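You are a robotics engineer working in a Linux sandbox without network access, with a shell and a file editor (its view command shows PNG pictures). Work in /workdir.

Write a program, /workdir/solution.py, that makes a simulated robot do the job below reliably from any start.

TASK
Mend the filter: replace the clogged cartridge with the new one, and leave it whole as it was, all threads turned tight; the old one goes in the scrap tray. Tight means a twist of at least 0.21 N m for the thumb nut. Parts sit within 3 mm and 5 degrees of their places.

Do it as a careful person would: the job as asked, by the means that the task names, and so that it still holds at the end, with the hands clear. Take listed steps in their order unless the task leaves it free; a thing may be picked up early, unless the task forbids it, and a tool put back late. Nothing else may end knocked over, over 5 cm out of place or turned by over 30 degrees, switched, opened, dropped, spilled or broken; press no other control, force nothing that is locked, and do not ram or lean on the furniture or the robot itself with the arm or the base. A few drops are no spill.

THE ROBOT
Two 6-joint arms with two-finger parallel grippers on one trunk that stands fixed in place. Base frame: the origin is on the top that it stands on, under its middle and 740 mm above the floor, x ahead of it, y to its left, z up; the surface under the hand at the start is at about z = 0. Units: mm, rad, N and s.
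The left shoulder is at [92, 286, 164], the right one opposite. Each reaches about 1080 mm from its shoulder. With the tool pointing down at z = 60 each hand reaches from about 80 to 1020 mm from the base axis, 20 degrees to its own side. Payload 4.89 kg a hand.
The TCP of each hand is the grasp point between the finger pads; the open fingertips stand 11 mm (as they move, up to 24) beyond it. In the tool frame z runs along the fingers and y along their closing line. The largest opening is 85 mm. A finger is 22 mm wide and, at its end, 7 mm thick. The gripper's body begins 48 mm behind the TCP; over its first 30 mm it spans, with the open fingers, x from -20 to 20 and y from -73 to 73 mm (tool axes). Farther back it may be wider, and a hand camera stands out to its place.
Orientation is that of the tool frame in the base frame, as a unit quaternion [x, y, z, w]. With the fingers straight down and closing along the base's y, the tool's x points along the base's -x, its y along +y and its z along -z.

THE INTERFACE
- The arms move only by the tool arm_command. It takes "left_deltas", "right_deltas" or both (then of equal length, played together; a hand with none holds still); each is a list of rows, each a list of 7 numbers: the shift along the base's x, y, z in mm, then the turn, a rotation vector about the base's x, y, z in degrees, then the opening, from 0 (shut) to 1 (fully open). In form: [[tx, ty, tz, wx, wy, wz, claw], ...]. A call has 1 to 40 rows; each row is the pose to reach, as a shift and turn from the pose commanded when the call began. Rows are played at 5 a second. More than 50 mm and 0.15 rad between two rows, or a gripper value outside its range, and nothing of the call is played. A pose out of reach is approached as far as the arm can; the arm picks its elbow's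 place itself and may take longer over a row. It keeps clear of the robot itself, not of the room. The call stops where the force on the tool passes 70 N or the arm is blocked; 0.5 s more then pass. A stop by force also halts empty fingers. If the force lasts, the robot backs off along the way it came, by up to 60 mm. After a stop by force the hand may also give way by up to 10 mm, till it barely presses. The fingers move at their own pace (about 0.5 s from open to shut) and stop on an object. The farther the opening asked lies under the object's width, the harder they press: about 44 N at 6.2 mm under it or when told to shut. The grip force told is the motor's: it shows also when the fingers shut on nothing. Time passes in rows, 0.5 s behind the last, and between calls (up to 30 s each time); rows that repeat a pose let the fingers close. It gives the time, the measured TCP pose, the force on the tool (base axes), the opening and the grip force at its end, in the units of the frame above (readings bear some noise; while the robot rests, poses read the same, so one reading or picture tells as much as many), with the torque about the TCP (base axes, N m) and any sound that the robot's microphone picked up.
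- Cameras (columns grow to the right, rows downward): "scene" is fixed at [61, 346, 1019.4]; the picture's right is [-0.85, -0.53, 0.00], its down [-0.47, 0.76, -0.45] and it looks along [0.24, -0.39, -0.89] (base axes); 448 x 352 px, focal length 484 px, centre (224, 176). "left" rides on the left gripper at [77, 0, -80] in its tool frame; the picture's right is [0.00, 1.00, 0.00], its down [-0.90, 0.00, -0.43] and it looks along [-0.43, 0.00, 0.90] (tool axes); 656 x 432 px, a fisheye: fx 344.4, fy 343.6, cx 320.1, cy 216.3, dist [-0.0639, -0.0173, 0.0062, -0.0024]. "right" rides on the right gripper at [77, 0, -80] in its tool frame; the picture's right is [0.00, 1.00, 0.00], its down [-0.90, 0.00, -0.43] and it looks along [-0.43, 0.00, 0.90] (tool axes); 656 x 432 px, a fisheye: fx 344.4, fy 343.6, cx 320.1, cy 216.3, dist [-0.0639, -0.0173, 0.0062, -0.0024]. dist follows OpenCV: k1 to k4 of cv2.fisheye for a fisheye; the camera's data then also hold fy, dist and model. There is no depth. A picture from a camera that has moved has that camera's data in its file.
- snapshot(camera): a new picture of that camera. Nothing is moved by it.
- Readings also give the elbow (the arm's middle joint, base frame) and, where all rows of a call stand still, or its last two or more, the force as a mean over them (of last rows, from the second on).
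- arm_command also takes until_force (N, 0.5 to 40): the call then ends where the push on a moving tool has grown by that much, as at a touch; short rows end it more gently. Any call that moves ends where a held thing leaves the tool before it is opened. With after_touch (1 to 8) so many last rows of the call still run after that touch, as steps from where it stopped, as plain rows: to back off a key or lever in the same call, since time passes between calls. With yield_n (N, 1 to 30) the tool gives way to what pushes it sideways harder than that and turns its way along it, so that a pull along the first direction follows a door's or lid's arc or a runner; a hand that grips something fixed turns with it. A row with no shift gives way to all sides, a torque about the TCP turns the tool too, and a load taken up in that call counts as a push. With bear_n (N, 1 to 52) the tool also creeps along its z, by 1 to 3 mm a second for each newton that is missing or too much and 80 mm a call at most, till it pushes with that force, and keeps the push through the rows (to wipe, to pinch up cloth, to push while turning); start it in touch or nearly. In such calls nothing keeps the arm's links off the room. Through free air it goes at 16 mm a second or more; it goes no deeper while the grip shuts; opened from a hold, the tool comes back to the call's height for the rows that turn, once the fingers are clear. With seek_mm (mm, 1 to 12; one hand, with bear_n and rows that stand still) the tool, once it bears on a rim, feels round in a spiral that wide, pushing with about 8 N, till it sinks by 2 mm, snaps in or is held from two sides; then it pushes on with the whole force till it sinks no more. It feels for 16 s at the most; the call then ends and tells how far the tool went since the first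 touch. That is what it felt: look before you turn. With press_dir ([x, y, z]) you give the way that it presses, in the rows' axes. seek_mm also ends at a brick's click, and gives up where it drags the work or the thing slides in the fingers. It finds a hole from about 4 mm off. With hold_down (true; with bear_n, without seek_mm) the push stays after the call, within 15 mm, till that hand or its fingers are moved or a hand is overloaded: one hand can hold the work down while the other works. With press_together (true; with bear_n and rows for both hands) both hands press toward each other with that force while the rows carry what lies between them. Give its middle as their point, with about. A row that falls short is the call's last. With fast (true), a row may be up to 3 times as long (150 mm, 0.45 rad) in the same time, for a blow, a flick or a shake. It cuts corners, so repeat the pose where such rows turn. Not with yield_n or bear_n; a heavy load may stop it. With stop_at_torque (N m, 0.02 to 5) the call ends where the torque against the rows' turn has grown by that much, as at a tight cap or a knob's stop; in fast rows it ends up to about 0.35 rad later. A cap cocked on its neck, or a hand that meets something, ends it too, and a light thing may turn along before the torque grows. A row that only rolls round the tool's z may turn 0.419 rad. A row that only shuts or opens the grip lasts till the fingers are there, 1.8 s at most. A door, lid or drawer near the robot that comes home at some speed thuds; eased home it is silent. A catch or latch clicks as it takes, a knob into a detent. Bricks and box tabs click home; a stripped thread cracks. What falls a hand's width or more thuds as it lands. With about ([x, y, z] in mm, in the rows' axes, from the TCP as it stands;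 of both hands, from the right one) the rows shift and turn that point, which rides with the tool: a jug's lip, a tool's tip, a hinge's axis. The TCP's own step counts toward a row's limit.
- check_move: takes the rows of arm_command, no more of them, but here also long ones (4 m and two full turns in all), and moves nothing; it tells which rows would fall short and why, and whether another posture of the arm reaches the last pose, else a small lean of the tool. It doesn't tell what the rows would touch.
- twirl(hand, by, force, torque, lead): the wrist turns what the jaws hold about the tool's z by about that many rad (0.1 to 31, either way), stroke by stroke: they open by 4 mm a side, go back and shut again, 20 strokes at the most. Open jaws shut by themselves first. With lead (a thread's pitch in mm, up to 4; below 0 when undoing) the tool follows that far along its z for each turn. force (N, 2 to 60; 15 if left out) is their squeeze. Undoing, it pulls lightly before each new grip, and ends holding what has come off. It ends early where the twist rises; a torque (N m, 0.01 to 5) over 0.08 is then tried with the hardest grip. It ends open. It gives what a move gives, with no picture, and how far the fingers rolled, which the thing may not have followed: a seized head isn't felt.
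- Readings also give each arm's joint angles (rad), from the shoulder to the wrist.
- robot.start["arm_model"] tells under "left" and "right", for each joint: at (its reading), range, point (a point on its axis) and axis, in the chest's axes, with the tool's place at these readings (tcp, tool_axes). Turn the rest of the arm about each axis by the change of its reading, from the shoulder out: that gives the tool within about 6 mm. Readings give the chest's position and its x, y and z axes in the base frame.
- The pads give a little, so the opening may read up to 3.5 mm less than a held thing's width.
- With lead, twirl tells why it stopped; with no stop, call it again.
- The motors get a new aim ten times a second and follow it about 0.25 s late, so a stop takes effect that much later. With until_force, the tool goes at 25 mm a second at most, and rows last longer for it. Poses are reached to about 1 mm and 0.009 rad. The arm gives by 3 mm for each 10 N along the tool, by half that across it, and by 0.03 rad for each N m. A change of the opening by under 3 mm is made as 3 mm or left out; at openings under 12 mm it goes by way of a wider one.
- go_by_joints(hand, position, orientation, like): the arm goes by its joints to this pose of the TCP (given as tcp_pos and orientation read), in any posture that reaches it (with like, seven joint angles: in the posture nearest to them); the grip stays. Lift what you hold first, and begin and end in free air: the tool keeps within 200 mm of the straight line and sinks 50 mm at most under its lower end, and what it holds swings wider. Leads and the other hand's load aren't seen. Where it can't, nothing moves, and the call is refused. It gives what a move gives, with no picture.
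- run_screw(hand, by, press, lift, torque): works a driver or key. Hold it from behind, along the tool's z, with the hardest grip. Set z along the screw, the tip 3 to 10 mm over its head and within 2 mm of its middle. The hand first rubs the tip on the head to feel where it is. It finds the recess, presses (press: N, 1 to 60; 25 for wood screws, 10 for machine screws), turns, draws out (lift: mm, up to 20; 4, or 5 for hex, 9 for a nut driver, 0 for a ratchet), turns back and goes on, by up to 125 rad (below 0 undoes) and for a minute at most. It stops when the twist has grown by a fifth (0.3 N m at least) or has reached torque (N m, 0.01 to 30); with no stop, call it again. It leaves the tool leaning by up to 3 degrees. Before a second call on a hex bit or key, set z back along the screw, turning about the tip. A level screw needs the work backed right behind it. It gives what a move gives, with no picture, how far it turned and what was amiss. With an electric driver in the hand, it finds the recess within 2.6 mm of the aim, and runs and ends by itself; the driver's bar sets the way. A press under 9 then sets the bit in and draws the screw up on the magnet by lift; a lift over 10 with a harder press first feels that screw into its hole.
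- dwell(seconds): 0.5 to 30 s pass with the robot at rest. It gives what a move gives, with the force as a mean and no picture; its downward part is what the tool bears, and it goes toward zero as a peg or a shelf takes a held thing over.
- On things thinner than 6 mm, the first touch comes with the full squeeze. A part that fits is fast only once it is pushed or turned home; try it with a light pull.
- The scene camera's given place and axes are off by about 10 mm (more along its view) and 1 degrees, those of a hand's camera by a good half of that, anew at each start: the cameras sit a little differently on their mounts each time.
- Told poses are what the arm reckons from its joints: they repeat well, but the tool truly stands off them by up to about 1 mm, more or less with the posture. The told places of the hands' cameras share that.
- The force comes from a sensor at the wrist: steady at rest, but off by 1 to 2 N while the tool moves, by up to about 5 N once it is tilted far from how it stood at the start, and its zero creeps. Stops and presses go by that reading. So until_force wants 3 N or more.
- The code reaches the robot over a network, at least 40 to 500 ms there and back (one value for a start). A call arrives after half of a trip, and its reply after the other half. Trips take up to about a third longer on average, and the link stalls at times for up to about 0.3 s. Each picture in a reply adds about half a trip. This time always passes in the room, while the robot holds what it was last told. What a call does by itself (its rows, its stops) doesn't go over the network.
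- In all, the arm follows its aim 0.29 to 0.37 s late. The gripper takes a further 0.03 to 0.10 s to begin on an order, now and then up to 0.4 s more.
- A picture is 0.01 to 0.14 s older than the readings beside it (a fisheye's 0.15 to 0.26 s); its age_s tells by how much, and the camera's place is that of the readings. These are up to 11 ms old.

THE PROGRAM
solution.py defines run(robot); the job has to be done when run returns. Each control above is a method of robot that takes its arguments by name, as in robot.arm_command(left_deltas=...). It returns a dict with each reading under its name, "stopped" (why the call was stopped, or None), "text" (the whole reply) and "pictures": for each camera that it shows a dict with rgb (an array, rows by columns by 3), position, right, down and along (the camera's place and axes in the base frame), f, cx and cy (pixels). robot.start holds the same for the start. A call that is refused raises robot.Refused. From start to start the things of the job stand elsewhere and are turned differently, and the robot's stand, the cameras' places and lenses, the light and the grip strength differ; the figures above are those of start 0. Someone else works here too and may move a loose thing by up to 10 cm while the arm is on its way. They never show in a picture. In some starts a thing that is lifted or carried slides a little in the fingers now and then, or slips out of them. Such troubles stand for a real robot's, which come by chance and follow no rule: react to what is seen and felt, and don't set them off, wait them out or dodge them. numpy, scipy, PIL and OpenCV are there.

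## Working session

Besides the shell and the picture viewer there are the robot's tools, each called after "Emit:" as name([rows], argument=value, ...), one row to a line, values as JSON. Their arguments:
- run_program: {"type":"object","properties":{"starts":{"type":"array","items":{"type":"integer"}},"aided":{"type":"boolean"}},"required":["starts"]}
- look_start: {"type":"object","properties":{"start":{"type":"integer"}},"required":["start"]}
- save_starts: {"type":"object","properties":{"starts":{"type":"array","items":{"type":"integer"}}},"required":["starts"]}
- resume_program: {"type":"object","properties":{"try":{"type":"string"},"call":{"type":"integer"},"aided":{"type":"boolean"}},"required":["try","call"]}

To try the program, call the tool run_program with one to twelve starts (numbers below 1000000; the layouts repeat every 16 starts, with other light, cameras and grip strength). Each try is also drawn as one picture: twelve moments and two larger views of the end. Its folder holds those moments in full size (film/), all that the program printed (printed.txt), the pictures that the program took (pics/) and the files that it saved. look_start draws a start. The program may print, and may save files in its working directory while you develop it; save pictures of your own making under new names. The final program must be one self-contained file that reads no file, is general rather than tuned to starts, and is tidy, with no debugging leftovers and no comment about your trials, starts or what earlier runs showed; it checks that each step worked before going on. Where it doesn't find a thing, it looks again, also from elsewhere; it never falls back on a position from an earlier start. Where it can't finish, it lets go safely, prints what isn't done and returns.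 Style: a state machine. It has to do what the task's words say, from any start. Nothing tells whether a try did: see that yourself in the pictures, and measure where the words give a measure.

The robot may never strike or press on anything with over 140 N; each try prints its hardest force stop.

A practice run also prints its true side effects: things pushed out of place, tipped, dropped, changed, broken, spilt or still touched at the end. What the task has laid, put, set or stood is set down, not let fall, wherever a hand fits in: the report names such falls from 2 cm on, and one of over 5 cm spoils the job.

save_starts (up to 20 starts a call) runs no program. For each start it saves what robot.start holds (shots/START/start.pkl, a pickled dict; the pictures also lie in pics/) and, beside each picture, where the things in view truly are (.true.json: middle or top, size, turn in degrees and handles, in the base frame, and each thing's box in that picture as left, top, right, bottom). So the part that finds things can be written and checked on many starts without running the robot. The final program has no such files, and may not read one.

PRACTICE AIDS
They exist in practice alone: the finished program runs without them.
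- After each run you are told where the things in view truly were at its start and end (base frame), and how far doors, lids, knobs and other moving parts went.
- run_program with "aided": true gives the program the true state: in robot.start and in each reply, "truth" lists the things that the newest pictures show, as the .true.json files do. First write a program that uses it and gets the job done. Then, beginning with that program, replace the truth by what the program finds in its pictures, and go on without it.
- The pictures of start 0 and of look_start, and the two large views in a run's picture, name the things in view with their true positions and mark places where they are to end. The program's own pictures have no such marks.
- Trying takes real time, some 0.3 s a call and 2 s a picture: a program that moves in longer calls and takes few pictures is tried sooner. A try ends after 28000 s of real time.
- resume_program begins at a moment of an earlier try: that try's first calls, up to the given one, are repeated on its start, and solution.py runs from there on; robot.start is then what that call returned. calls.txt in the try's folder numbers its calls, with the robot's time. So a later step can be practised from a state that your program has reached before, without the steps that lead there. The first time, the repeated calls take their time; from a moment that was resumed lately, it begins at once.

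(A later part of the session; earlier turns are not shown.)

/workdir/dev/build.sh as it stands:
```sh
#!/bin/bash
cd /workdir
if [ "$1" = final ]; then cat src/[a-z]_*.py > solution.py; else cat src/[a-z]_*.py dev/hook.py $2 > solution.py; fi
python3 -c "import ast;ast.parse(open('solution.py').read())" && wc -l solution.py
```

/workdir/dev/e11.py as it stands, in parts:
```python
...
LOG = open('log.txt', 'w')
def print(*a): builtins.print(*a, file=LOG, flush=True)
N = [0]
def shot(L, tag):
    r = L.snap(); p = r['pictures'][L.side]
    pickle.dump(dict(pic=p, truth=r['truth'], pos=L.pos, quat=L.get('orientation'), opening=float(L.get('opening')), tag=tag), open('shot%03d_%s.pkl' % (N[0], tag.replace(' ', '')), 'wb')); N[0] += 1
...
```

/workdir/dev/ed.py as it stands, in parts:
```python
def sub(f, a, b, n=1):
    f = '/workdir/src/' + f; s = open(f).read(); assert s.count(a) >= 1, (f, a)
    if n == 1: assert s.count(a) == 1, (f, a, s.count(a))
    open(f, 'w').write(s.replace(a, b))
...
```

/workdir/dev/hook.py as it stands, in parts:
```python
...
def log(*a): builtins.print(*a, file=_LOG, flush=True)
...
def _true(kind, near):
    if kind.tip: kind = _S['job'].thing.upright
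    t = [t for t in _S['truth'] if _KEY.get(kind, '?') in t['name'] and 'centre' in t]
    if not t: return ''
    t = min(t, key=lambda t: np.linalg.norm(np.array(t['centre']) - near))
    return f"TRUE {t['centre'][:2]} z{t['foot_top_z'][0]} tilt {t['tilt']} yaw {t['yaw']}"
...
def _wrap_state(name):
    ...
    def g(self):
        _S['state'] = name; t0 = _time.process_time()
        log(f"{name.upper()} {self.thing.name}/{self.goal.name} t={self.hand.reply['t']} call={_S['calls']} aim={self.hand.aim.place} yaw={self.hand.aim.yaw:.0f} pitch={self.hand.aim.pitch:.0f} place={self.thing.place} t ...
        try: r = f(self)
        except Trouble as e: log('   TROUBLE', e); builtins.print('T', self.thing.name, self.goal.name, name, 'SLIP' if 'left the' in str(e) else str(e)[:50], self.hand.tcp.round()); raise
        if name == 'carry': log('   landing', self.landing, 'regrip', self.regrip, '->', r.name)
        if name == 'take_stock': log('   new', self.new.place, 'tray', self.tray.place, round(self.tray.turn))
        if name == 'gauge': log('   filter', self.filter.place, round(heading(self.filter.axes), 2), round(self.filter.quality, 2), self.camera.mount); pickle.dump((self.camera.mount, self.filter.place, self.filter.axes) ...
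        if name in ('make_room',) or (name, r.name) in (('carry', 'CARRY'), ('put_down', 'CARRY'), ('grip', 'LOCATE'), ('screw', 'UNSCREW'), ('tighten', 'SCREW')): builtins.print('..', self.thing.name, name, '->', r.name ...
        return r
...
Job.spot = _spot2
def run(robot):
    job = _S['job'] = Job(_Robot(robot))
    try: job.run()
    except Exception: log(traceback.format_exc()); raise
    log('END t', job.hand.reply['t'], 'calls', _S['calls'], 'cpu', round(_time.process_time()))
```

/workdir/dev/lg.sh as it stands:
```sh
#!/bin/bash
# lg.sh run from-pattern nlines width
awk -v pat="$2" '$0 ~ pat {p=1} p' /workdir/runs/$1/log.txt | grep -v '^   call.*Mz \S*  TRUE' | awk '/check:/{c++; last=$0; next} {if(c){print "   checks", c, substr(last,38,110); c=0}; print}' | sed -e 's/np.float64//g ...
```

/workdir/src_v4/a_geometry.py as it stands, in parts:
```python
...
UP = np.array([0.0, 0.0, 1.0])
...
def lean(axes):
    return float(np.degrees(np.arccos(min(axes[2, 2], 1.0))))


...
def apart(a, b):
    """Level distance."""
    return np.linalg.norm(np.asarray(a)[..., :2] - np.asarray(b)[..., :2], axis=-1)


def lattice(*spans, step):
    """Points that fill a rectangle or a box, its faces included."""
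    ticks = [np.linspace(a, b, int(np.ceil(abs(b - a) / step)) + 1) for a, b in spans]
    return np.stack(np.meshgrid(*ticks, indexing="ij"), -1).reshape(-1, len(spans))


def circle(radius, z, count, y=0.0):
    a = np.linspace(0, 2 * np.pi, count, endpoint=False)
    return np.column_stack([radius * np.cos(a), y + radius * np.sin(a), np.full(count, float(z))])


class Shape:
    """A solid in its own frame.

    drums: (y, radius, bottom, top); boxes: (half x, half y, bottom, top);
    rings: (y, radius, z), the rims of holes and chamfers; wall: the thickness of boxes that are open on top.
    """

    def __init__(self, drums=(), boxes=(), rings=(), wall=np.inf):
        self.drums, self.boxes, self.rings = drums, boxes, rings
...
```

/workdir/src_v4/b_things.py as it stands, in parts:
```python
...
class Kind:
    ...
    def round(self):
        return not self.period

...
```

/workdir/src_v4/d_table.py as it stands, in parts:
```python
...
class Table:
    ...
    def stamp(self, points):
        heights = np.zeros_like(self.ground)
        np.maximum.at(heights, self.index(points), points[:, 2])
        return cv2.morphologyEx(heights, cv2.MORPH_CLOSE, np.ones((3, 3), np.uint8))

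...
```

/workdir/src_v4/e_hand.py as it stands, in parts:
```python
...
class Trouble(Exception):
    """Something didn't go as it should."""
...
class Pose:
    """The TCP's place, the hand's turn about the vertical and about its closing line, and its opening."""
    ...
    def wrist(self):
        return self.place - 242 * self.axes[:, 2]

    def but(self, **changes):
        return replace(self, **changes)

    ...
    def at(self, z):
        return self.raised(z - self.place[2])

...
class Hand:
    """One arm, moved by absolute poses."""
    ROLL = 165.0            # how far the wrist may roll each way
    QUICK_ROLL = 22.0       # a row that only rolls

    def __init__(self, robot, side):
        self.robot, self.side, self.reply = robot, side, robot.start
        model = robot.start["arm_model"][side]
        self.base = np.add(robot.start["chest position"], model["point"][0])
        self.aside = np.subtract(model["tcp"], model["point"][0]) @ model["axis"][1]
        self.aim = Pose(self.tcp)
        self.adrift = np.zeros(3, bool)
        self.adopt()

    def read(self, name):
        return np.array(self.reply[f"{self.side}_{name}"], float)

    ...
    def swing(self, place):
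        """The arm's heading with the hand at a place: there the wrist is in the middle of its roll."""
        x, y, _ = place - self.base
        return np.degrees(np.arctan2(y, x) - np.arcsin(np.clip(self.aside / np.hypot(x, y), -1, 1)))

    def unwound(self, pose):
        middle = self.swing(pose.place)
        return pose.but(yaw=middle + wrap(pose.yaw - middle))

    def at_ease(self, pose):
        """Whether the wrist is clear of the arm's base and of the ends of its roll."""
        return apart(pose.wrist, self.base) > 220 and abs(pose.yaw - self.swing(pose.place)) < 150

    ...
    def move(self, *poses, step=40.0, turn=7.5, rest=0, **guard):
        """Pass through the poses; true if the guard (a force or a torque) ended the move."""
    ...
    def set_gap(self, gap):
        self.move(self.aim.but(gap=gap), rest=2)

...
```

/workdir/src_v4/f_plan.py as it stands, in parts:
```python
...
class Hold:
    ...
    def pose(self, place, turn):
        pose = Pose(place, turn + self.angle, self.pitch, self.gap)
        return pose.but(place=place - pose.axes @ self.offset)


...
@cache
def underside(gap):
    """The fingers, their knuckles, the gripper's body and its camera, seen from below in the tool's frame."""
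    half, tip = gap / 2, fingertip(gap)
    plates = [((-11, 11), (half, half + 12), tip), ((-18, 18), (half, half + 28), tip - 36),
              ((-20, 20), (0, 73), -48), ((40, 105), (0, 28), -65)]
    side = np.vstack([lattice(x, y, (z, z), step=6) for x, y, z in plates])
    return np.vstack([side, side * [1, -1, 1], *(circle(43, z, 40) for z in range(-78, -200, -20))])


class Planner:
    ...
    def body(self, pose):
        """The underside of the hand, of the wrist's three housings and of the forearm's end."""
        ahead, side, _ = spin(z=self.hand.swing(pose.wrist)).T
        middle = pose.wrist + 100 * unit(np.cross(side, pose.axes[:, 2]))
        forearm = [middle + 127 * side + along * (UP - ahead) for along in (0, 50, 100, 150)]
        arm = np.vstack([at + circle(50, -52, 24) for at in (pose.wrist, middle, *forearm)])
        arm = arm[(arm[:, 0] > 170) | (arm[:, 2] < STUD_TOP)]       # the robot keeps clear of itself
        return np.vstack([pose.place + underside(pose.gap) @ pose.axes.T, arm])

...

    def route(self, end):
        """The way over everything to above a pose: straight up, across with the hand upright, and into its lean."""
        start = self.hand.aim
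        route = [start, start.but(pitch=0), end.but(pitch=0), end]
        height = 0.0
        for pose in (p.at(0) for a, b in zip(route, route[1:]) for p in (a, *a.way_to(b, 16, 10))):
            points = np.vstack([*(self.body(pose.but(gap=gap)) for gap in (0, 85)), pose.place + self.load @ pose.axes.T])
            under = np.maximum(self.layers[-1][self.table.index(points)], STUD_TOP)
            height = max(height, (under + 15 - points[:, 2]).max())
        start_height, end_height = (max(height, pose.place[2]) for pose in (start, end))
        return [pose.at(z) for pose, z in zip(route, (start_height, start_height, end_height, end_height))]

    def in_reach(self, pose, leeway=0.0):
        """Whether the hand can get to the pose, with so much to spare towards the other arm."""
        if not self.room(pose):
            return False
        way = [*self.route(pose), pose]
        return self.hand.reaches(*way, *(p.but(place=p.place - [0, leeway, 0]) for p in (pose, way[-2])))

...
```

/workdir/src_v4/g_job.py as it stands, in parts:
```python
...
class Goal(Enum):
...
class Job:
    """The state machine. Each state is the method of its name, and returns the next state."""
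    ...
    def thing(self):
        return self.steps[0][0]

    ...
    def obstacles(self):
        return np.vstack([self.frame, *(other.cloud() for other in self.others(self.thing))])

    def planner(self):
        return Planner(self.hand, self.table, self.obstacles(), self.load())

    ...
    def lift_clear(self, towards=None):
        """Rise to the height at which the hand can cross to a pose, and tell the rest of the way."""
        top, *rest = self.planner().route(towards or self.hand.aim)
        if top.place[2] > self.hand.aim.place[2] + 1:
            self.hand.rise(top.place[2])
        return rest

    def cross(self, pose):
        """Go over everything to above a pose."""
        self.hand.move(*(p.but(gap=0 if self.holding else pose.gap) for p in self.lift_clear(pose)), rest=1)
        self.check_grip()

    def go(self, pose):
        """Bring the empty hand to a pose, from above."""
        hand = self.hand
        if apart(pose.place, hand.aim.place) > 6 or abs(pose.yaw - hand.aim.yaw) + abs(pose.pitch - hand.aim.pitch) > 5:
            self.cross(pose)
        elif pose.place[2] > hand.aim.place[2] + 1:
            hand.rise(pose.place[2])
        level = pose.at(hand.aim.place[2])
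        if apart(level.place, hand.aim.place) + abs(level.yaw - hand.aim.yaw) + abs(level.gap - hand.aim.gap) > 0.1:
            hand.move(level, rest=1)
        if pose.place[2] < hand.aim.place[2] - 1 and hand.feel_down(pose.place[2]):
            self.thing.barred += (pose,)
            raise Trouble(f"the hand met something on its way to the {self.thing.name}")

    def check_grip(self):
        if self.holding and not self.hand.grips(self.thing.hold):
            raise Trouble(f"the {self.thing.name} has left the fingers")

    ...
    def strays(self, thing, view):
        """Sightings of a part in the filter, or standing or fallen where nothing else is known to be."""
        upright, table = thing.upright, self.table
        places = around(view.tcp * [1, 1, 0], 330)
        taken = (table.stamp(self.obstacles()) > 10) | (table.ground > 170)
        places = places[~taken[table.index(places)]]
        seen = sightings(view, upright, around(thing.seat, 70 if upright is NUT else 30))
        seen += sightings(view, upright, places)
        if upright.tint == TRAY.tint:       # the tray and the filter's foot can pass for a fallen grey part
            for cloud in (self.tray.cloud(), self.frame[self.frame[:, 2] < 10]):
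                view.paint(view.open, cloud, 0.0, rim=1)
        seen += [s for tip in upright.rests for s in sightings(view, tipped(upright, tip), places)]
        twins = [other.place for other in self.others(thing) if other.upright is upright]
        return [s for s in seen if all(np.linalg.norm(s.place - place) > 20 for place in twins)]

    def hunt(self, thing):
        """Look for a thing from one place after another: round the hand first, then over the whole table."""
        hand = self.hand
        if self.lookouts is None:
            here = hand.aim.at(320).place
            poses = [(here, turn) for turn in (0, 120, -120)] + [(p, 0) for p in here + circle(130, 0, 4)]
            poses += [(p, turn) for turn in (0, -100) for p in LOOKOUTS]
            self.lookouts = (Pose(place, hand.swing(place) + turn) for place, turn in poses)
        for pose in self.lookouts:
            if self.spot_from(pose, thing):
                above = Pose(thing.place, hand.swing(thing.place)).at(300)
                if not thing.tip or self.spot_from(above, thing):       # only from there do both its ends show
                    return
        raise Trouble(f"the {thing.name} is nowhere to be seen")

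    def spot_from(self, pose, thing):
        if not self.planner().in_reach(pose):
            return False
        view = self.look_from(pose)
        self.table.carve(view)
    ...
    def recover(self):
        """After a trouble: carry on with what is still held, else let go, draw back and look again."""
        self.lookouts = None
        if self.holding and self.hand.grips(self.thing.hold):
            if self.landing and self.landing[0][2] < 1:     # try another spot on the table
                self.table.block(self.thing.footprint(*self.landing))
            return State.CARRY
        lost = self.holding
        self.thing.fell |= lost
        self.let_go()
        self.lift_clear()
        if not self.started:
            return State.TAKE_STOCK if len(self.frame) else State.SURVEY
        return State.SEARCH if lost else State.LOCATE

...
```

```bash
cd /workdir && python3 - <<'E'
import sys; sys.path.insert(0,'dev')
from ed import *
sub('a_geometry.py', '''class Shape:''', '''def disc(radius, z):
    points = lattice((-radius, radius), (-radius, radius), (z, z), step=12)
    return np.vstack([points[apart(points, UP) < radius], circle(radius, z, int(radius))])


class Shape:''')
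sub('f_plan.py', '''    return np.vstack([side, side * [1, -1, 1], *(circle(43, z, 40) for z in range(-78, -200, -20))])''',
 '''    return np.vstack([side, side * [1, -1, 1], disc(43, -78), *(circle(43, z, 40) for z in range(-98, -200, -20))])''')
sub('f_plan.py', '''        arm = np.vstack([at + circle(50, -52, 24) for at in (pose.wrist, middle, *forearm)])
''', '''        arm = (np.array([pose.wrist, middle, middle + 64 * side, *forearm])[:, None] + HOUSING).reshape(-1, 3)
''')
sub('f_plan.py', '''@cache
def underside(gap):''', '''HOUSING = disc(50, -54)      # the underside of a joint of the wrist


@cache
def underside(gap):''')
sub('f_plan.py', '''    def route(self, end):''', '''    def upright(self, pose):
        """The pose without its lean. Close to the arm's base the tool has to swing out under the wrist."""
        cramped = apart(pose.place, self.hand.base) < Hand.NEAREST
        return pose.but(pitch=0, place=pose.wrist if cramped else pose.place)

    def route(self, end):''')
sub('f_plan.py', "route = [start, start.but(pitch=0), end.but(pitch=0), end]", "route = [start, self.upright(start), self.upright(end), end]")
sub('e_hand.py', "apart(pose.wrist, self.base) > 220", "apart(pose.wrist, self.base) > self.NEAREST")
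sub('e_hand.py', '''    QUICK_ROLL = 22.0       # a row that only rolls
''', '''    QUICK_ROLL = 22.0       # a row that only rolls
    NEAREST = 220.0         # how near the wrist may come to the arm's base
''')
sub('g_job.py', '''            self.thing.barred += (pose,)
            raise Trouble(f"the hand met''', '''            raise Trouble(f"the hand met''')
sub('g_job.py', '''        self.thing.fell |= lost
''', '''        self.thing.fell |= lost
        self.thing.barred += (self.hand.aim,) * (not lost)
''')
sub('g_job.py', '''        taken = (table.stamp(self.obstacles()) > 10) | (table.ground > 170)
''', '''        taken = (table.stamp(self.obstacles()) > 10) | (table.ground > 170) | table.beyond
''')
sub('g_job.py', '''        for pose in self.lookouts:
            if self.spot_from(pose, thing):
                above = Pose(thing.place, hand.swing(thing.place)).at(300)
                if not thing.tip or self.spot_from(above, thing):       # only from there do both its ends show
                    return
        raise Trouble(f"the {thing.name} is nowhere to be seen")

    def spot_from(self, pose, thing):
        if not self.planner().in_reach(pose):
            return False
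        view''', '''        for pose in self.lookouts:
            if self.planner().in_reach(pose) and self.spot_from(pose, thing):
                above = Pose(thing.place, hand.swing(thing.place)).at(300)      # both ends of a fallen thing show from there
                if not (thing.tip and self.planner().in_reach(above)) or self.spot_from(above, thing):
                    return
        raise Trouble(f"the {thing.name} is nowhere to be seen")

    def spot_from(self, pose, thing):
        view''')
E
dev/build.sh dev; time python3 dev/t17.py; cat runs/022_start0/calls.txt | sed -n 147,150p | cut -c1-200
```

```text
1499 solution.py
147 360.9 s arm_command
148 362.8 s arm_command
149 364.4 s arm_command
150 366.0 s arm_commandTraceback (most recent call last):
  File "/workdir/dev/t17.py", line 3, in <module>
    M = pickle.load(open('mounts.pkl', 'rb')); ims = []; STAT = []
                    ~~~~^^^^^^^^^^^^^^^^^^^^
FileNotFoundError: [Errno 2] No such file or directory: 'mounts.pkl'

real	0m0.539s
user	0m0.529s
sys	0m0.083s
```

```bash
cd /workdir/dev && time python3 t17.py
```

```text
start1 12 [380. 316.]; start2 12 [380. 336.]; start3 12 [396. 320.]; start4 12 [372. 308.]; start5 12 [ 400. -196.]; start6 12 [372. 308.]; start6 12 [372. 312.]; start7 12 [384. 332.]; start8 12 [360. 272.]; start9 11 [164. -64.]; start10 12 [392. 332.]; start11 12 [376. 320.]; start12 12 [356. 260.]; start13 12 [396. 328.]; start14 12 [220. -56.]; start15 10 [ 372. -172.]; Counter({'ok': 189, 'bad': 3})
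real	0m24.465s
user	0m23.768s
sys	0m0.586s
```

Emit:
resume_program(try="022_start0", call=1, aided=true)

```text
start 0: the program crashed; ended at 3 s after 0 calls; force stops 0; side effects: none; picture: runs/023_start0/film.png
truly, at the start (base frame, mm): new cartridge middle [206.0, 170.0, 40.0], turned -67.0 degrees; blue filter bell middle [310.0, 95.0, 98.0], turned -90.0 degrees; yellow yoke middle [310.0, 95.0, 179.0], turned -90.0 degrees; thumb nut middle [310.0, 157.0, 191.0], turned -90.0 degrees; thumb nut middle [310.0, 33.0, 191.0], turned -90.0 degrees; scrap tray top [238.0, -102.0, 4.0], turned -79.0 degrees; filter leaflet middle [621.0, 53.0, 133.0], turned -90.0 degrees
truly, at the end (base frame, mm): new cartridge middle [206.0, 170.0, 40.0], turned -67.0 degrees; blue filter bell middle [310.0, 95.0, 98.0], turned -90.0 degrees; yellow yoke middle [310.0, 95.0, 179.0], turned -90.0 degrees; thumb nut middle [310.0, 157.0, 191.0], turned -90.0 degrees; thumb nut middle [310.0, 33.0, 191.0], turned -90.0 degrees; scrap tray top [238.0, -102.0, 4.0], turned -79.0 degrees; red bottle middle [330.0, -460.0, 64.0], turned -84.0 degrees; green bottle middle [335.0, -370.0, 64.0], turned -87.0 degrees; blue bottle middle [235.0, -460.0, 64.0], turned -94.0 degrees; yellow bottle middle [240.0, -370.0, 64.0], turned -99.0 degrees; bottle leaflet middle [579.0, -705.0, 133.0], turned -90.0 degrees; filter leaflet middle [621.0, 53.0, 133.0], turned -90.0 degrees
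Traceback (most recent call last):
  File "solution.py", line 1496, in run
    job = _S['job'] = Job(_Robot(robot))
                      ~~~^^^^^^^^^^^^^^^
  File "solution.py", line 931, in __init__
    self.camera = Camera(robot.start["pictures"]["left"], self.hand.tcp, self.hand.axes)
                         ~~~~~~~~~~~~~~~~~~~~~~~^^^^^^^^
KeyError: 'left'
```

```bash
cd /workdir && cat > dev/inject3.py <<'E'

# ======================================================================== DEV: drop the screen (and others) near where it was lifted
_rng = np.random.default_rng()
_INJ = {'screen': 2, 'end cap': 1, 'new cartridge': int(_rng.random() < .5), 'bell': int(_rng.random() < .5)}
_carry = Job.carry
def _carry2(self):
    t, hand = self.thing, self.hand
    if _INJ.get(t.name) and self.holding and not t.tip and self.goal is Goal.SEAT and not self.regrip:
        _INJ[t.name] -= 1
        self.lift_clear(); self.check_grip()
        s = _rng.choice([0, _rng.uniform(0.05, 0.35)]); P = self.planner()
        for _ in range(40):
            place = t.place + s * (t.seat - t.place)
            pose = hand.unwound(Pose(place, hand.aim.yaw + _rng.uniform(-60, 60), _rng.uniform(-18, 18))).at(hand.aim.place[2])
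            if P.in_reach(pose):
                log('   INJECT', t.name, pose)
                self.cross(pose); hand.move(pose.but(gap=0), step=15, rest=2); hand.set_gap(85); hand.move(hand.aim, rest=3)
                builtins.print('INJECT', t.name, pose.place.round(), _true(t.upright, pose.place))
                self.states = 0; self.troubles.clear()
                raise Trouble('injected: left the fingers')
        log('   INJECT failed')
    return _carry(self)
Job.carry = _carry2
E
python3 - <<'E'
s=open('/workdir/dev/hook.py').read()
s=s.replace("""if name in ('make_room',) or (name, r.name) in""","""if (name, r.name) in (('make_room', 'LOCATE'),) or (name, r.name) in""")
s=s.replace("""def run(robot):
    job =""","""def print(*a):
    if not str(a[0]).startswith('Not done'): builtins.print(*a)
def run(robot):
    job =""")
open('/workdir/dev/hook.py','w').write(s)
E
dev/build.sh dev dev/inject3.py
```

```text
1524 solution.py
```

Emit:
run_program(starts=[1,5,9,10,13,15], aided=true)

```text
start 1: the program ran to its end; ended at 992 s after 470 calls; force stops 0; side effects: none; picture: runs/024_start1/film.png
truly, at the start (base frame, mm): new cartridge middle [266.0, -130.0, 40.0], turned -146.0 degrees; blue filter bell middle [310.0, 95.0, 98.0], turned -90.0 degrees; yellow yoke middle [310.0, 95.0, 179.0], turned -90.0 degrees; thumb nut middle [310.0, 157.0, 191.0], turned -90.0 degrees; thumb nut middle [310.0, 33.0, 191.0], turned -90.0 degrees; scrap tray top [394.0, -230.0, 4.0], turned -83.0 degrees; filter leaflet middle [634.0, 76.0, 133.0], turned -89.0 degrees; scrap tray middle [394.0, -230.0, 15.0], turned -83.0 degrees; green bottle middle [335.0, -370.0, 64.0], turned -87.0 degrees
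truly, at the end (base frame, mm): new cartridge middle [311.0, 94.0, 64.0], turned -116.0 degrees; red end cap middle [311.0, 95.0, 115.0], turned 180.0 degrees; steel screen middle [513.0, 223.0, 31.0], turned -179.0 degrees; blue filter bell middle [141.0, -87.0, 74.0], turned 136.0 degrees; yellow yoke middle [152.0, 93.0, 6.0], turned -90.0 degrees; thumb nut middle [367.0, 300.0, 7.0], turned -151.0 degrees; thumb nut middle [416.0, -89.0, 7.0], turned -111.0 degrees; clogged cartridge middle [393.0, -230.0, 44.0], turned -90.0 degrees; scrap tray top [394.0, -230.0, 4.0], turned -83.0 degrees; filter leaflet middle [634.0, 76.0, 133.0], turned -89.0 degrees; red bottle middle [330.0, -460.0, 64.0], turned -84.0 degrees; green bottle middle [335.0, -370.0, 64.0], turned -87.0 degrees; blue bottle middle [235.0, -460.0, 64.0], turned -94.0 degrees; yellow bottle middle [240.0, -370.0, 64.0], turned -99.0 degrees; bottle leaflet middle [579.0, -705.0, 133.0], turned -90.0 degrees
INJECT end cap [494. 363. 245.] TRUE [482.0, 364.0] z0.0 tilt 0 yaw -150.0
INJECT screen [366. 278. 348.] TRUE [403.0, 179.0] z-12.0 tilt 90 yaw -160.0
INJECT screen [372. 295. 348.] TRUE [513.0, 223.0] z-3.0 tilt 90 yaw -179.0
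.. left thumb nut make_room -> LOCATE
T screen SEAT search the screen is nowhere to be seen [ 371. -131.  379.]
Stopped: no headway with the screen.

start 5: the program ran to its end; ended at 1014 s after 535 calls; force stops 0; side effects: none; picture: runs/024_start5/film.png
truly, at the start (base frame, mm): new cartridge middle [187.0, 52.0, 40.0], turned -84.0 degrees; blue filter bell middle [310.0, 95.0, 98.0], turned -90.0 degrees; yellow yoke middle [310.0, 95.0, 179.0], turned -90.0 degrees; thumb nut middle [310.0, 157.0, 191.0], turned -90.0 degrees; thumb nut middle [310.0, 33.0, 191.0], turned -90.0 degrees; scrap tray top [286.0, -71.0, 4.0], turned -95.0 degrees; filter leaflet middle [538.0, 202.0, 133.0], turned -104.0 degrees
truly, at the end (base frame, mm): new cartridge middle [309.0, 95.0, 64.0], turned 29.0 degrees; red end cap middle [309.0, 95.0, 115.0], turned 65.0 degrees; steel screen middle [418.0, -18.0, 31.0], turned -106.0 degrees; blue filter bell middle [545.0, -116.0, 74.0], turned -165.0 degrees; yellow yoke middle [389.0, 380.0, 6.0], turned 45.0 degrees; thumb nut middle [357.0, 268.0, 7.0], turned -106.0 degrees; thumb nut middle [149.0, -85.0, 7.0], turned -129.0 degrees; clogged cartridge middle [285.0, -70.0, 44.0], turned -90.0 degrees; scrap tray top [285.0, -71.0, 4.0], turned -95.0 degrees; scrap tray middle [285.0, -71.0, 15.0], turned -95.0 degrees; filter leaflet middle [538.0, 202.0, 133.0], turned -103.0 degrees; red bottle middle [330.0, -460.0, 64.0], turned -84.0 degrees; green bottle middle [335.0, -370.0, 64.0], turned -87.0 degrees; blue bottle middle [235.0, -460.0, 64.0], turned -94.0 degrees; yellow bottle middle [240.0, -370.0, 64.0], turned -99.0 degrees; bottle leaflet middle [579.0, -705.0,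 133.0], turned -90.0 degrees
INJECT new cartridge [219.  64. 292.] TRUE [192.0, 143.0] z-8.0 tilt 90 yaw 21.0
INJECT end cap [ 93.  88. 245.] TRUE [98.0, 86.0] z0.0 tilt 0 yaw 34.0
INJECT screen [ 389. -169.  348.] TRUE [384.0, -137.0] z0.0 tilt 0 yaw 134.0
INJECT screen [ 383. -137.  348.] TRUE [418.0, -18.0] z-9.0 tilt 90 yaw -106.0
T screen SEAT search the screen is nowhere to be seen [439. -24. 300.]
Stopped: no headway with the screen.

start 9: the program ran to its end; ended at 612 s after 395 calls; force stops 0; side effects: none; picture: runs/024_start9/film.png
truly, at the start (base frame, mm): new cartridge middle [296.0, -117.0, 40.0], turned -44.0 degrees; blue filter bell middle [310.0, 95.0, 98.0], turned -90.0 degrees; yellow yoke middle [310.0, 95.0, 179.0], turned -90.0 degrees; thumb nut middle [310.0, 157.0, 191.0], turned -90.0 degrees; thumb nut middle [310.0, 33.0, 191.0], turned -90.0 degrees; scrap tray top [440.0, -222.0, 4.0], turned -92.0 degrees; filter leaflet middle [548.0, 157.0, 133.0], turned -93.0 degrees; scrap tray middle [440.0, -222.0, 15.0], turned -92.0 degrees
truly, at the end (base frame, mm): new cartridge middle [492.0, 444.0, 40.0], turned 144.0 degrees; red end cap middle [308.0, -220.0, 11.0], turned 75.0 degrees; steel screen middle [160.0, -72.0, 62.0], turned 180.0 degrees; blue filter bell middle [393.0, 403.0, 74.0], turned -180.0 degrees; yellow yoke middle [140.0, 97.0, 6.0], turned -90.0 degrees; thumb nut middle [357.0, 271.0, 7.0], turned -106.0 degrees; thumb nut middle [368.0, -56.0, 7.0], turned -72.0 degrees; clogged cartridge middle [439.0, -221.0, 44.0], turned -90.0 degrees; scrap tray top [440.0, -222.0, 4.0], turned -92.0 degrees; filter leaflet middle [548.0, 157.0, 133.0], turned -93.0 degrees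; red bottle middle [330.0, -460.0, 64.0], turned -84.0 degrees; green bottle middle [335.0, -370.0, 64.0], turned -87.0 degrees; blue bottle middle [235.0, -460.0, 64.0], turned -94.0 degrees; yellow bottle middle [240.0, -370.0, 64.0], turned -99.0 degrees; bottle leaflet middle [579.0, -705.0, 133.0], turned -90.0 degrees
INJECT new cartridge [ 297. -117.  292.] TRUE [243.0, -175.0] z-3.0 tilt 90 yaw -43.0
.. new cartridge carry -> CARRY
.. new cartridge carry -> CARRY
T new cartridge SEAT carry there is no room to put the new cartridge [497. 451. 332.]
T new cartridge SEAT carry there is no room to put the new cartridge [497. 451. 332.]
T new cartridge SEAT carry there is no room to put the new cartridge [497. 451. 332.]
T new cartridge SEAT carry there is no room to put the new cartridge [497. 451. 332.]
T new cartridge SEAT carry there is no room to put the new cartridge [497. 451. 332.]
T new cartridge SEAT carry there is no room to put the new cartridge [497. 451. 332.]
Stopped: there is no room to put the new cartridge.

start 10: the program ran to its end; ended at 1109 s after 872 calls; force stops 0; side effects: none; picture: runs/024_start10/film.png
truly, at the start (base frame, mm): new cartridge middle [266.0, -73.0, 40.0], turned 44.0 degrees; blue filter bell middle [310.0, 95.0, 98.0], turned -90.0 degrees; yellow yoke middle [310.0, 95.0, 179.0], turned -90.0 degrees; thumb nut middle [310.0, 157.0, 191.0], turned -90.0 degrees; thumb nut middle [310.0, 33.0, 191.0], turned -90.0 degrees; scrap tray top [398.0, -223.0, 4.0], turned -62.0 degrees; filter leaflet middle [593.0, 0.0, 133.0], turned -89.0 degrees; scrap tray middle [398.0, -223.0, 15.0], turned -62.0 degrees
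truly, at the end (base frame, mm): new cartridge middle [222.0, -123.0, 26.0], turned -34.0 degrees; red end cap middle [420.0, 224.0, 11.0], turned -45.0 degrees; steel screen middle [392.0, 327.0, 62.0], turned -180.0 degrees; blue filter bell middle [123.0, -68.0, 74.0], turned 2.0 degrees; yellow yoke middle [151.0, 100.0, 6.0], turned -90.0 degrees; thumb nut middle [559.0, 355.0, 7.0], turned -108.0 degrees; thumb nut middle [396.0, -72.0, 7.0], turned -83.0 degrees; clogged cartridge middle [398.0, -222.0, 44.0], turned -90.0 degrees; scrap tray top [398.0, -223.0, 4.0], turned -62.0 degrees; yellow bottle middle [240.0, -370.0, 64.0], turned -99.0 degrees; red bottle middle [330.0, -460.0, 64.0], turned -84.0 degrees; scrap tray middle [398.0, -223.0, 15.0], turned -62.0 degrees; green bottle middle [335.0, -370.0, 64.0], turned -87.0 degrees; blue bottle middle [235.0, -460.0, 64.0], turned -94.0 degrees; bottle leaflet middle [579.0, -705.0, 133.0], turned -90.0 degrees
INJECT new cartridge [272. -52. 292.] TRUE [222.0, -123.0] z-3.0 tilt 90 yaw -34.0
.. bell make_room -> LOCATE
.. bell make_room -> LOCATE
Stopped: no headway with the bell.

start 13: the program ran to its end; ended at 1019 s after 500 calls; force stops 0; side effects: filter bell on the floor; picture: runs/024_start13/film.png
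truly, at the start (base frame, mm): new cartridge middle [248.0, -81.0, 40.0], turned 156.0 degrees; blue filter bell middle [310.0, 95.0, 98.0], turned -90.0 degrees; yellow yoke middle [310.0, 95.0, 179.0], turned -90.0 degrees; thumb nut middle [310.0, 157.0, 191.0], turned -90.0 degrees; thumb nut middle [310.0, 33.0, 191.0], turned -90.0 degrees; scrap tray top [372.0, -180.0, 4.0], turned -109.0 degrees; filter leaflet middle [587.0, -17.0, 133.0], turned -83.0 degrees; scrap tray middle [372.0, -180.0, 15.0], turned -109.0 degrees; green bottle middle [335.0, -370.0, 64.0], turned -87.0 degrees
truly, at the end (base frame, mm): new cartridge middle [197.0, -113.0, 26.0], turned 132.0 degrees; red end cap middle [156.0, 101.0, 11.0], turned 165.0 degrees; steel screen middle [387.0, 320.0, 62.0], turned -180.0 degrees; yellow yoke middle [636.0, 344.0, 6.0], turned -90.0 degrees; thumb nut middle [552.0, 340.0, 7.0], turned -107.0 degrees; thumb nut middle [156.0, 20.0, 7.0], turned -114.0 degrees; clogged cartridge middle [372.0, -178.0, 44.0], turned -92.0 degrees; scrap tray top [372.0, -180.0, 4.0], turned -109.0 degrees; scrap tray middle [372.0, -180.0, 15.0], turned -109.0 degrees; red bottle middle [330.0, -460.0, 64.0], turned -84.0 degrees; filter leaflet middle [587.0, -17.0, 133.0], turned -83.0 degrees; green bottle middle [335.0, -370.0, 64.0], turned -87.0 degrees; blue bottle middle [235.0, -460.0, 64.0], turned -94.0 degrees; yellow bottle middle [240.0, -370.0, 64.0], turned -99.0 degrees; bottle leaflet middle [579.0, -705.0, 133.0], turned -90.0 degrees
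T left thumb nut TABLE gauge the filter can't be made out from close by [314.  98. 270.]
T clogged cartridge TRAY carry SLIP [311.  95. 274.]
INJECT new cartridge [255. -59. 292.] TRUE [197.0, -113.0] z-5.0 tilt 90 yaw 132.0
.. bell make_room -> LOCATE
T bell TABLE carry SLIP [121. -92. 257.]
T bell TABLE search the bell is nowhere to be seen [ 370. -130.  380.]
T bell TABLE search the bell is nowhere to be seen [ 370. -130.  380.]
T bell TABLE search the bell is nowhere to be seen [ 370. -130.  380.]
T bell TABLE search the bell is nowhere to be seen [ 371. -131.  380.]
T bell TABLE search the bell is nowhere to be seen [ 370. -130.  380.]
Stopped: the bell is nowhere to be seen.

start 15: the program ran to its end; ended at 785 s after 404 calls; force stops 0; side effects: none; picture: runs/024_start15/film.png
truly, at the start (base frame, mm): new cartridge middle [393.0, -16.0, 40.0], turned -45.0 degrees; blue filter bell middle [310.0, 145.0, 98.0], turned -90.0 degrees; yellow yoke middle [310.0, 145.0, 179.0], turned -90.0 degrees; thumb nut middle [310.0, 207.0, 191.0], turned -90.0 degrees; thumb nut middle [310.0, 83.0, 191.0], turned -90.0 degrees; scrap tray top [244.0, -86.0, 4.0], turned -135.0 degrees; filter leaflet middle [584.0, 240.0, 133.0], turned -80.0 degrees; green bottle middle [335.0, -320.0, 64.0], turned -87.0 degrees; red bottle middle [330.0, -410.0, 64.0], turned -84.0 degrees
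truly, at the end (base frame, mm): new cartridge middle [310.0, 145.0, 64.0], turned -154.0 degrees; red end cap middle [310.0, 145.0, 115.0], turned -137.0 degrees; steel screen middle [429.0, 188.0, 31.0], turned 5.0 degrees; blue filter bell middle [557.0, -93.0, 74.0], turned -180.0 degrees; yellow yoke middle [132.0, 92.0, 6.0], turned -120.0 degrees; thumb nut middle [376.0, 304.0, 7.0], turned -106.0 degrees; thumb nut middle [176.0, 36.0, 7.0], turned -105.0 degrees; clogged cartridge middle [243.0, -87.0, 44.0], turned -90.0 degrees; scrap tray top [244.0, -86.0, 4.0], turned -135.0 degrees; filter leaflet middle [585.0, 240.0, 133.0], turned -79.0 degrees; red bottle middle [330.0, -410.0, 64.0], turned -84.0 degrees; green bottle middle [335.0, -320.0, 64.0], turned -87.0 degrees; bottle leaflet middle [579.0, -655.0, 133.0], turned -90.0 degrees; blue bottle middle [235.0, -410.0, 64.0], turned -94.0 degrees; scrap tray middle [244.0, -86.0, 15.0], turned -135.0 degrees; yellow bottle middle [240.0, -320.0, 64.0], turned -99.0 degrees
.. new cartridge grip -> LOCATE
INJECT end cap [448.  60. 245.] TRUE [441.0, 60.0] z0.0 tilt 0 yaw -152.0
INJECT screen [349. -67. 348.] TRUE [429.0, 188.0] z-5.0 tilt 90 yaw 5.0
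T screen SEAT search the screen is nowhere to be seen [ 370. -130.  380.]
Stopped: no headway with the screen.
```

```bash
cd /workdir && for r in 1 5 15; do echo "== $r"; tac runs/024_start$r/log.txt | awk '{print} /INJECT/{exit}' | tac > /tmp/l.txt; grep -v '^   call.*Mz \S*  TRUE' /tmp/l.txt | sed -e 's/np.float64//g; s/array//g; s/  */ /g' | cut -c1-170 | sed -n 3,12p; done; echo == 10;  dev/lg.sh 024_start10 'INJECT' 22 170; echo == 9; dev/lg.sh 024_start9 'INJECT' 40 150 | grep -v fit#
```

```text
== 1
RECOVER screen/SEAT t=695.5 call=306 aim=[371.7 295.3 348. ] yaw=-101 pitch=14 place=[380.2 323.1 0. ] tip=0.0 turn=-135
SEARCH screen/SEAT t=697.4 call=307 aim=[371.7 295.3 348. ] yaw=-101 pitch=14 place=[380.2 323.1 0. ] tip=0.0 turn=-135
 spot#310 screen True [514.4 207.9 0. ] tip 90 turn -90 TRUE [513.0, 223.0] z-3.0 tilt 90 yaw -179.0
 spot#313 screen True [514.4 208.4 0. ] tip 90 turn -89 TRUE [513.0, 223.0] z-3.0 tilt 90 yaw -179.0
LOCATE screen/SEAT t=706.5 call=313 aim=[514.4 207.9 309.4] yaw=-10 pitch=0 place=[514.4 208.4 0. ] tip=90 turn=-89
MAKE_ROOM screen/SEAT t=706.5 call=313 aim=[514.4 207.9 309.4] yaw=-10 pitch=0 place=[514.4 208.4 0. ] tip=90 turn=-89
LOCATE left thumb nut/TABLE t=706.5 call=313 aim=[514.4 207.9 309.4] yaw=-10 pitch=0 place=[449.1 187. 0. ] tip=0.0 turn=-45
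 fit#317 nut [449.3 187.4 0. ] h -0 d=[0.2 0.5 0. ] lean 0.0 q 0.74 tint 0.99 TRUE [448.0, 188.0] z0.0 tilt 0 yaw -121.0
 fit#317 nut [449.4 187.5 0.2] h 0 d=[0. 0.1 0.2] lean 0.7 q 0.75 tint 0.99 TRUE [448.0, 188.0] z0.0 tilt 0 yaw -121.0
GRIP left thumb nut/TABLE t=720.2 call=317 aim=[449.1 187. 95.5] yaw=0 pitch=0 place=[449.3 187.4 0. ] tip=0.0 turn=0
== 5
RECOVER screen/SEAT t=782.0 call=388 aim=[ 383.4 -136.6 348. ] yaw=-83 pitch=-14 place=[ 383.4 -136.6 0. ] tip=0.0 turn=-45
SEARCH screen/SEAT t=783.8 call=389 aim=[ 383.4 -136.6 348. ] yaw=-83 pitch=-14 place=[ 383.4 -136.6 0. ] tip=0.0 turn=-45
 spot#392 screen True [403.1 -14.7 0. ] tip 90 turn -196 TRUE [418.0, -18.0] z-9.0 tilt 90 yaw -106.0
 spot#395 screen True [404.1 -14.1 0. ] tip 90 turn -193 TRUE [418.0, -18.0] z-9.0 tilt 90 yaw -106.0
LOCATE screen/SEAT t=790.5 call=395 aim=[403.1 -14.7 300. ] yaw=-38 pitch=0 place=[404.1 -14.1 0. ] tip=90 turn=-193
MAKE_ROOM screen/SEAT t=790.5 call=395 aim=[403.1 -14.7 300. ] yaw=-38 pitch=0 place=[404.1 -14.1 0. ] tip=90 turn=-193
SEARCH screen/SEAT t=790.5 call=395 aim=[403.1 -14.7 300. ] yaw=-38 pitch=0 place=[404.1 -14.1 0. ] tip=90 turn=-193
 spot#398 screen False [404.1 -14.1 0. ] tip 90 turn -193 TRUE [418.0, -18.0] z-9.0 tilt 90 yaw -106.0
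 spot#401 screen True [402.5 -15.1 0. ] tip 90 turn -196 TRUE [418.0, -18.0] z-9.0 tilt 90 yaw -106.0
 spot#404 screen True [404. -13.7 0. ] tip 90 turn -194 TRUE [418.0, -18.0] z-9.0 tilt 90 yaw -106.0
== 15
RECOVER screen/SEAT t=594.9 call=283 aim=[349. -67. 348.] yaw=-44 pitch=-12 place=[ 367.6 -168.3 0. ] tip=0.0 turn=-30
SEARCH screen/SEAT t=596.4 call=284 aim=[349. -67. 348.] yaw=-44 pitch=-12 place=[ 367.6 -168.3 0. ] tip=0.0 turn=-30
 spot#287 screen True [430.2 172.9 0. ] tip 90 turn -85 TRUE [429.0, 188.0] z-5.0 tilt 90 yaw 5.0
 spot#290 screen True [430.3 173.2 0. ] tip 90 turn -85 TRUE [429.0, 188.0] z-5.0 tilt 90 yaw 5.0
LOCATE screen/SEAT t=602.3 call=290 aim=[430.2 172.9 300. ] yaw=-16 pitch=0 place=[430.3 173.2 0. ] tip=90 turn=-85
MAKE_ROOM screen/SEAT t=602.3 call=290 aim=[430.2 172.9 300. ] yaw=-16 pitch=0 place=[430.3 173.2 0. ] tip=90 turn=-85
SEARCH screen/SEAT t=602.3 call=290 aim=[430.2 172.9 300. ] yaw=-16 pitch=0 place=[430.3 173.2 0. ] tip=90 turn=-85
 spot#293 screen True [430.6 173.9 0. ] tip 90 turn -85 TRUE [429.0, 188.0] z-5.0 tilt 90 yaw 5.0
 spot#296 screen True [430.5 173.2 0. ] tip 90 turn -85 TRUE [429.0, 188.0] z-5.0 tilt 90 yaw 5.0
LOCATE screen/SEAT t=613.0 call=296 aim=[430.6 173.9 300. ] yaw=-16 pitch=0 place=[430.5 173.2 0. ] tip=90 turn=-85
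== 10
 INJECT new cartridge Pose(place=([271.8, -52.4, 292. ]), yaw=(51.45566106286357), pitch=-16.01635454899698, gap=85.0)
 call 206 t 487.9 tcp [271.6, -51.8, 292.1] open 84.9 F [-0.3, -0.2, -0.2] Mz 0.03 heard: thud TRUE [222.0, -123.0] z-3.0 tilt 90 yaw -34.0
RECOVER new cartridge/SEAT t=489.6 call=207 aim=[271.8 -52.4 292. ] yaw=51 pitch=-16 place=[266.5 -72.7 0. ] tip=0.0 turn=45
SEARCH new cartridge/SEAT t=491.2 call=208 aim=[271.8 -52.4 292. ] yaw=51 pitch=-16 place=[266.5 -72.7 0. ] tip=0.0 turn=45
 spot#211 new cartridge True [ 222.9 -123.3 0. ] tip 90 turn 56 TRUE [222.0, -123.0] z-3.0 tilt 90 yaw -34.0
 spot#214 new cartridge True [ 223.1 -123.1 0. ] tip 90 turn 56 TRUE [222.0, -123.0] z-3.0 tilt 90 yaw -34.0
LOCATE new cartridge/SEAT t=499.9 call=214 aim=[ 222.9 -123.3 300. ] yaw=-60 pitch=0 place=[ 223.1 -123.1 0. ] tip=90 turn=56
MAKE_ROOM new cartridge/SEAT t=499.9 call=214 aim=[ 222.9 -123.3 300. ] yaw=-60 pitch=0 place=[ 223.1 -123.1 0. ] tip=90 turn=56
LOCATE bell/TABLE t=499.9 call=214 aim=[ 222.9 -123.3 300. ] yaw=-60 pitch=0 place=[135.5 -72.4 0. ] tip=0.0 turn=-90
 fit#218 bell [135.7 -72.5 0. ] h -90 d=[ 0.2 -0.1 0. ] lean 0.0 q 0.64 tint 0.61 TRUE [135.0, -72.0] z0.0 tilt 0 yaw 120.0
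 fit#218 bell [135.7 -72.6 0.6] h -90 d=[-0. -0.1 0.6] lean 0.3 q 0.66 tint 0.61 TRUE [135.0, -72.0] z0.0 tilt 0 yaw 120.0
GRIP bell/TABLE t=505.9 call=218 aim=[135.5 -72.4 224. ] yaw=-90 pitch=0 place=[135.7 -72.5 0. ] tip=0.0 turn=-90
 fit#221 bell [135.6 -72.3 0. ] h -90 d=[-0.1 0.2 0. ] lean 0.0 q 0.49 tint 0.74 TRUE [135.0, -72.0] z0.0 tilt 0 yaw 120.0
CARRY bell/TABLE t=513.6 call=222 aim=[135.7 -72.5 154. ] yaw=-90 pitch=0 place=[135.7 -72.5 0. ] tip=0.0 turn=-90
 checks 21 row 3, 4, 5, 6, 7, 8, 9, 10, 11, 12 (row 3: the arm would meet the other arm; short by 44.0 mm and 0.192 rad;
 fit#247 bell [124.9 -67.9 214.3] h 150 d=[ 0.8 -0.4 1.3] lean 0.2 q 0.58 tint 0.73 TRUE [124.0, -68.0] z213.0 tilt 0 yaw 0.0
 fit#247 bell [124.8 -67.8 214.3] h 150 d=[ 0.7 -0.3 1.3] lean 0.0 q 0.56 tint 0.73 TRUE [124.0, -68.0] z213.0 tilt 0 yaw 0.0
 bare 1.00
 landing (([124., -68., 0.]), (150.0)) regrip False -> PUT_DOWN
PUT_DOWN bell/TABLE t=526.6 call=247 aim=[124. -68. 367.] yaw=-210 pitch=0 place=[135.7 -72.5 0. ] tip=0.0 turn=-90
 call 249 t 537.7 tcp [124.0, -67.9, 154.2] open 31.6 F [1.1, -0.3, -0.9] Mz 0.02 touch TRUE [124.0, -68.0] z0.0 tilt 0 yaw 0.0
 fit#250 bell [124.7 -68.2 1.7] h 150 d=[ 0.7 -0.3 0.2] lean 0.1 q 0.53 tint 0.72 TRUE [124.0, -68.0] z0.0 tilt 0 yaw 0.0
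== 9
 INJECT new cartridge Pose(place=([ 296.5, -116.9, 292. ]), yaw=(50.416968202110965), pitch=-9.794200717041333, gap=85.0)
 call 207 t 472.7 tcp [296.6, -116.9, 292.2] open 85.3 F [0.8, -0.1, 0.6] Mz 0.0 heard: thud TRUE [243.0, -175.0] z-3.0 tilt 90 yaw -43.0
RECOVER new cartridge/SEAT t=474.4 call=208 aim=[ 296.5 -116.9 292. ] yaw=50 pitch=-10 place=[ 296.5 -116.9 0. ] tip=0.0 turn=45
SEARCH new cartridge/SEAT t=476.0 call=209 aim=[ 296.5 -116.9 292. ] yaw=50 pitch=-10 place=[ 296.5 -116.9 0. ] tip=0.0 turn=45
 spot#212 new cartridge True [ 243.6 -175.7 0. ] tip 90 turn 47 TRUE [243.0, -175.0] z-3.0 tilt 90 yaw -43.0
 spot#215 new cartridge True [ 243.6 -175.8 0. ] tip 90 turn 47 TRUE [243.0, -175.0] z-3.0 tilt 90 yaw -43.0
LOCATE new cartridge/SEAT t=483.8 call=215 aim=[ 243.6 -175.7 300. ] yaw=-60 pitch=0 place=[ 243.6 -175.8 0. ] tip=90 turn=47
GRIP new cartridge/SEAT t=495.6 call=219 aim=[ 245.7 -173.5 104.5] yaw=-133 pitch=20 place=[ 243.2 -176. 0. ] tip=90 turn=47
CARRY new cartridge/SEAT t=502.5 call=223 aim=[ 245.3 -173.7 34.5] yaw=-133 pitch=20 place=[ 243.2 -176. 0. ] tip=90 turn=47
 checks 8 row 3, 4, 5, 6, 7, 8, 9, 10, 11, 12, 13, 14 (row 3: the arm would meet the other arm; short by 8.0 mm and 0.0
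 bare 0.67
 landing (([272., -48., 0.]), (105.0)) regrip True -> CARRY
CARRY new cartridge/SEAT t=514.3 call=236 aim=[274.2 -56.2 269.2] yaw=-75 pitch=-70 place=[ 243.2 -176. 0. ] tip=0 turn=47
 checks 12 row 7, 8, 9, 10, 11, 12, 13, 14, 15, 16, 17 (row 7: the arm would meet the other arm; short by 48.0 mm and 0.
 bare 0.55
 landing (([492., 444., 0.]), (-120.0)) regrip True -> CARRY
CARRY new cartridge/SEAT t=529.8 call=252 aim=[496.3 451.4 332.2] yaw=60 pitch=-70 place=[ 243.2 -176. 0. ] tip=0 turn=47
 checks 20 row 21 (row 21: joint 3 at its end (1 is at the shoulder); short by 6.0 mm and 0.0 rad; another posture of th
 TROUBLE there is no room to put the new cartridge
RECOVER new cartridge/SEAT t=529.8 call=272 aim=[496.3 451.4 332.2] yaw=60 pitch=-70 place=[ 243.2 -176. 0. ] tip=0 turn=47
CARRY new cartridge/SEAT t=529.8 call=272 aim=[496.3 451.4 332.2] yaw=60 pitch=-70 place=[ 243.2 -176. 0. ] tip=0 turn=47
 checks 20 row 21 (row 21: joint 3 at its end (1 is at the shoulder); short by 6.0 mm and 0.0 rad; another posture of th
 TROUBLE there is no room to put the new cartridge
RECOVER new cartridge/SEAT t=529.8 call=292 aim=[496.3 451.4 332.2] yaw=60 pitch=-70 place=[ 243.2 -176. 0. ] tip=0 turn=47
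CARRY new cartridge/SEAT t=529.8 call=292 aim=[496.3 451.4 332.2] yaw=60 pitch=-70 place=[ 243.2 -176. 0. ] tip=0 turn=47
 checks 20 row 21 (row 21: joint 3 at its end (1 is at the shoulder); short by 6.0 mm and 0.0 rad; another posture of th
 TROUBLE there is no room to put the new cartridge
RECOVER new cartridge/SEAT t=529.8 call=312 aim=[496.3 451.4 332.2] yaw=60 pitch=-70 place=[ 243.2 -176. 0. ] tip=0 turn=47
CARRY new cartridge/SEAT t=529.8 call=312 aim=[496.3 451.4 332.2] yaw=60 pitch=-70 place=[ 243.2 -176. 0. ] tip=0 turn=47
 checks 20 row 21 (row 21: joint 3 at its end (1 is at the shoulder); short by 6.0 mm and 0.0 rad; another posture of th
 TROUBLE there is no room to put the new cartridge
RECOVER new cartridge/SEAT t=529.8 call=332 aim=[496.3 451.4 332.2] yaw=60 pitch=-70 place=[ 243.2 -176. 0. ] tip=0 turn=47
CARRY new cartridge/SEAT t=529.8 call=332 aim=[496.3 451.4 332.2] yaw=60 pitch=-70 place=[ 243.2 -176. 0. ] tip=0 turn=47
```

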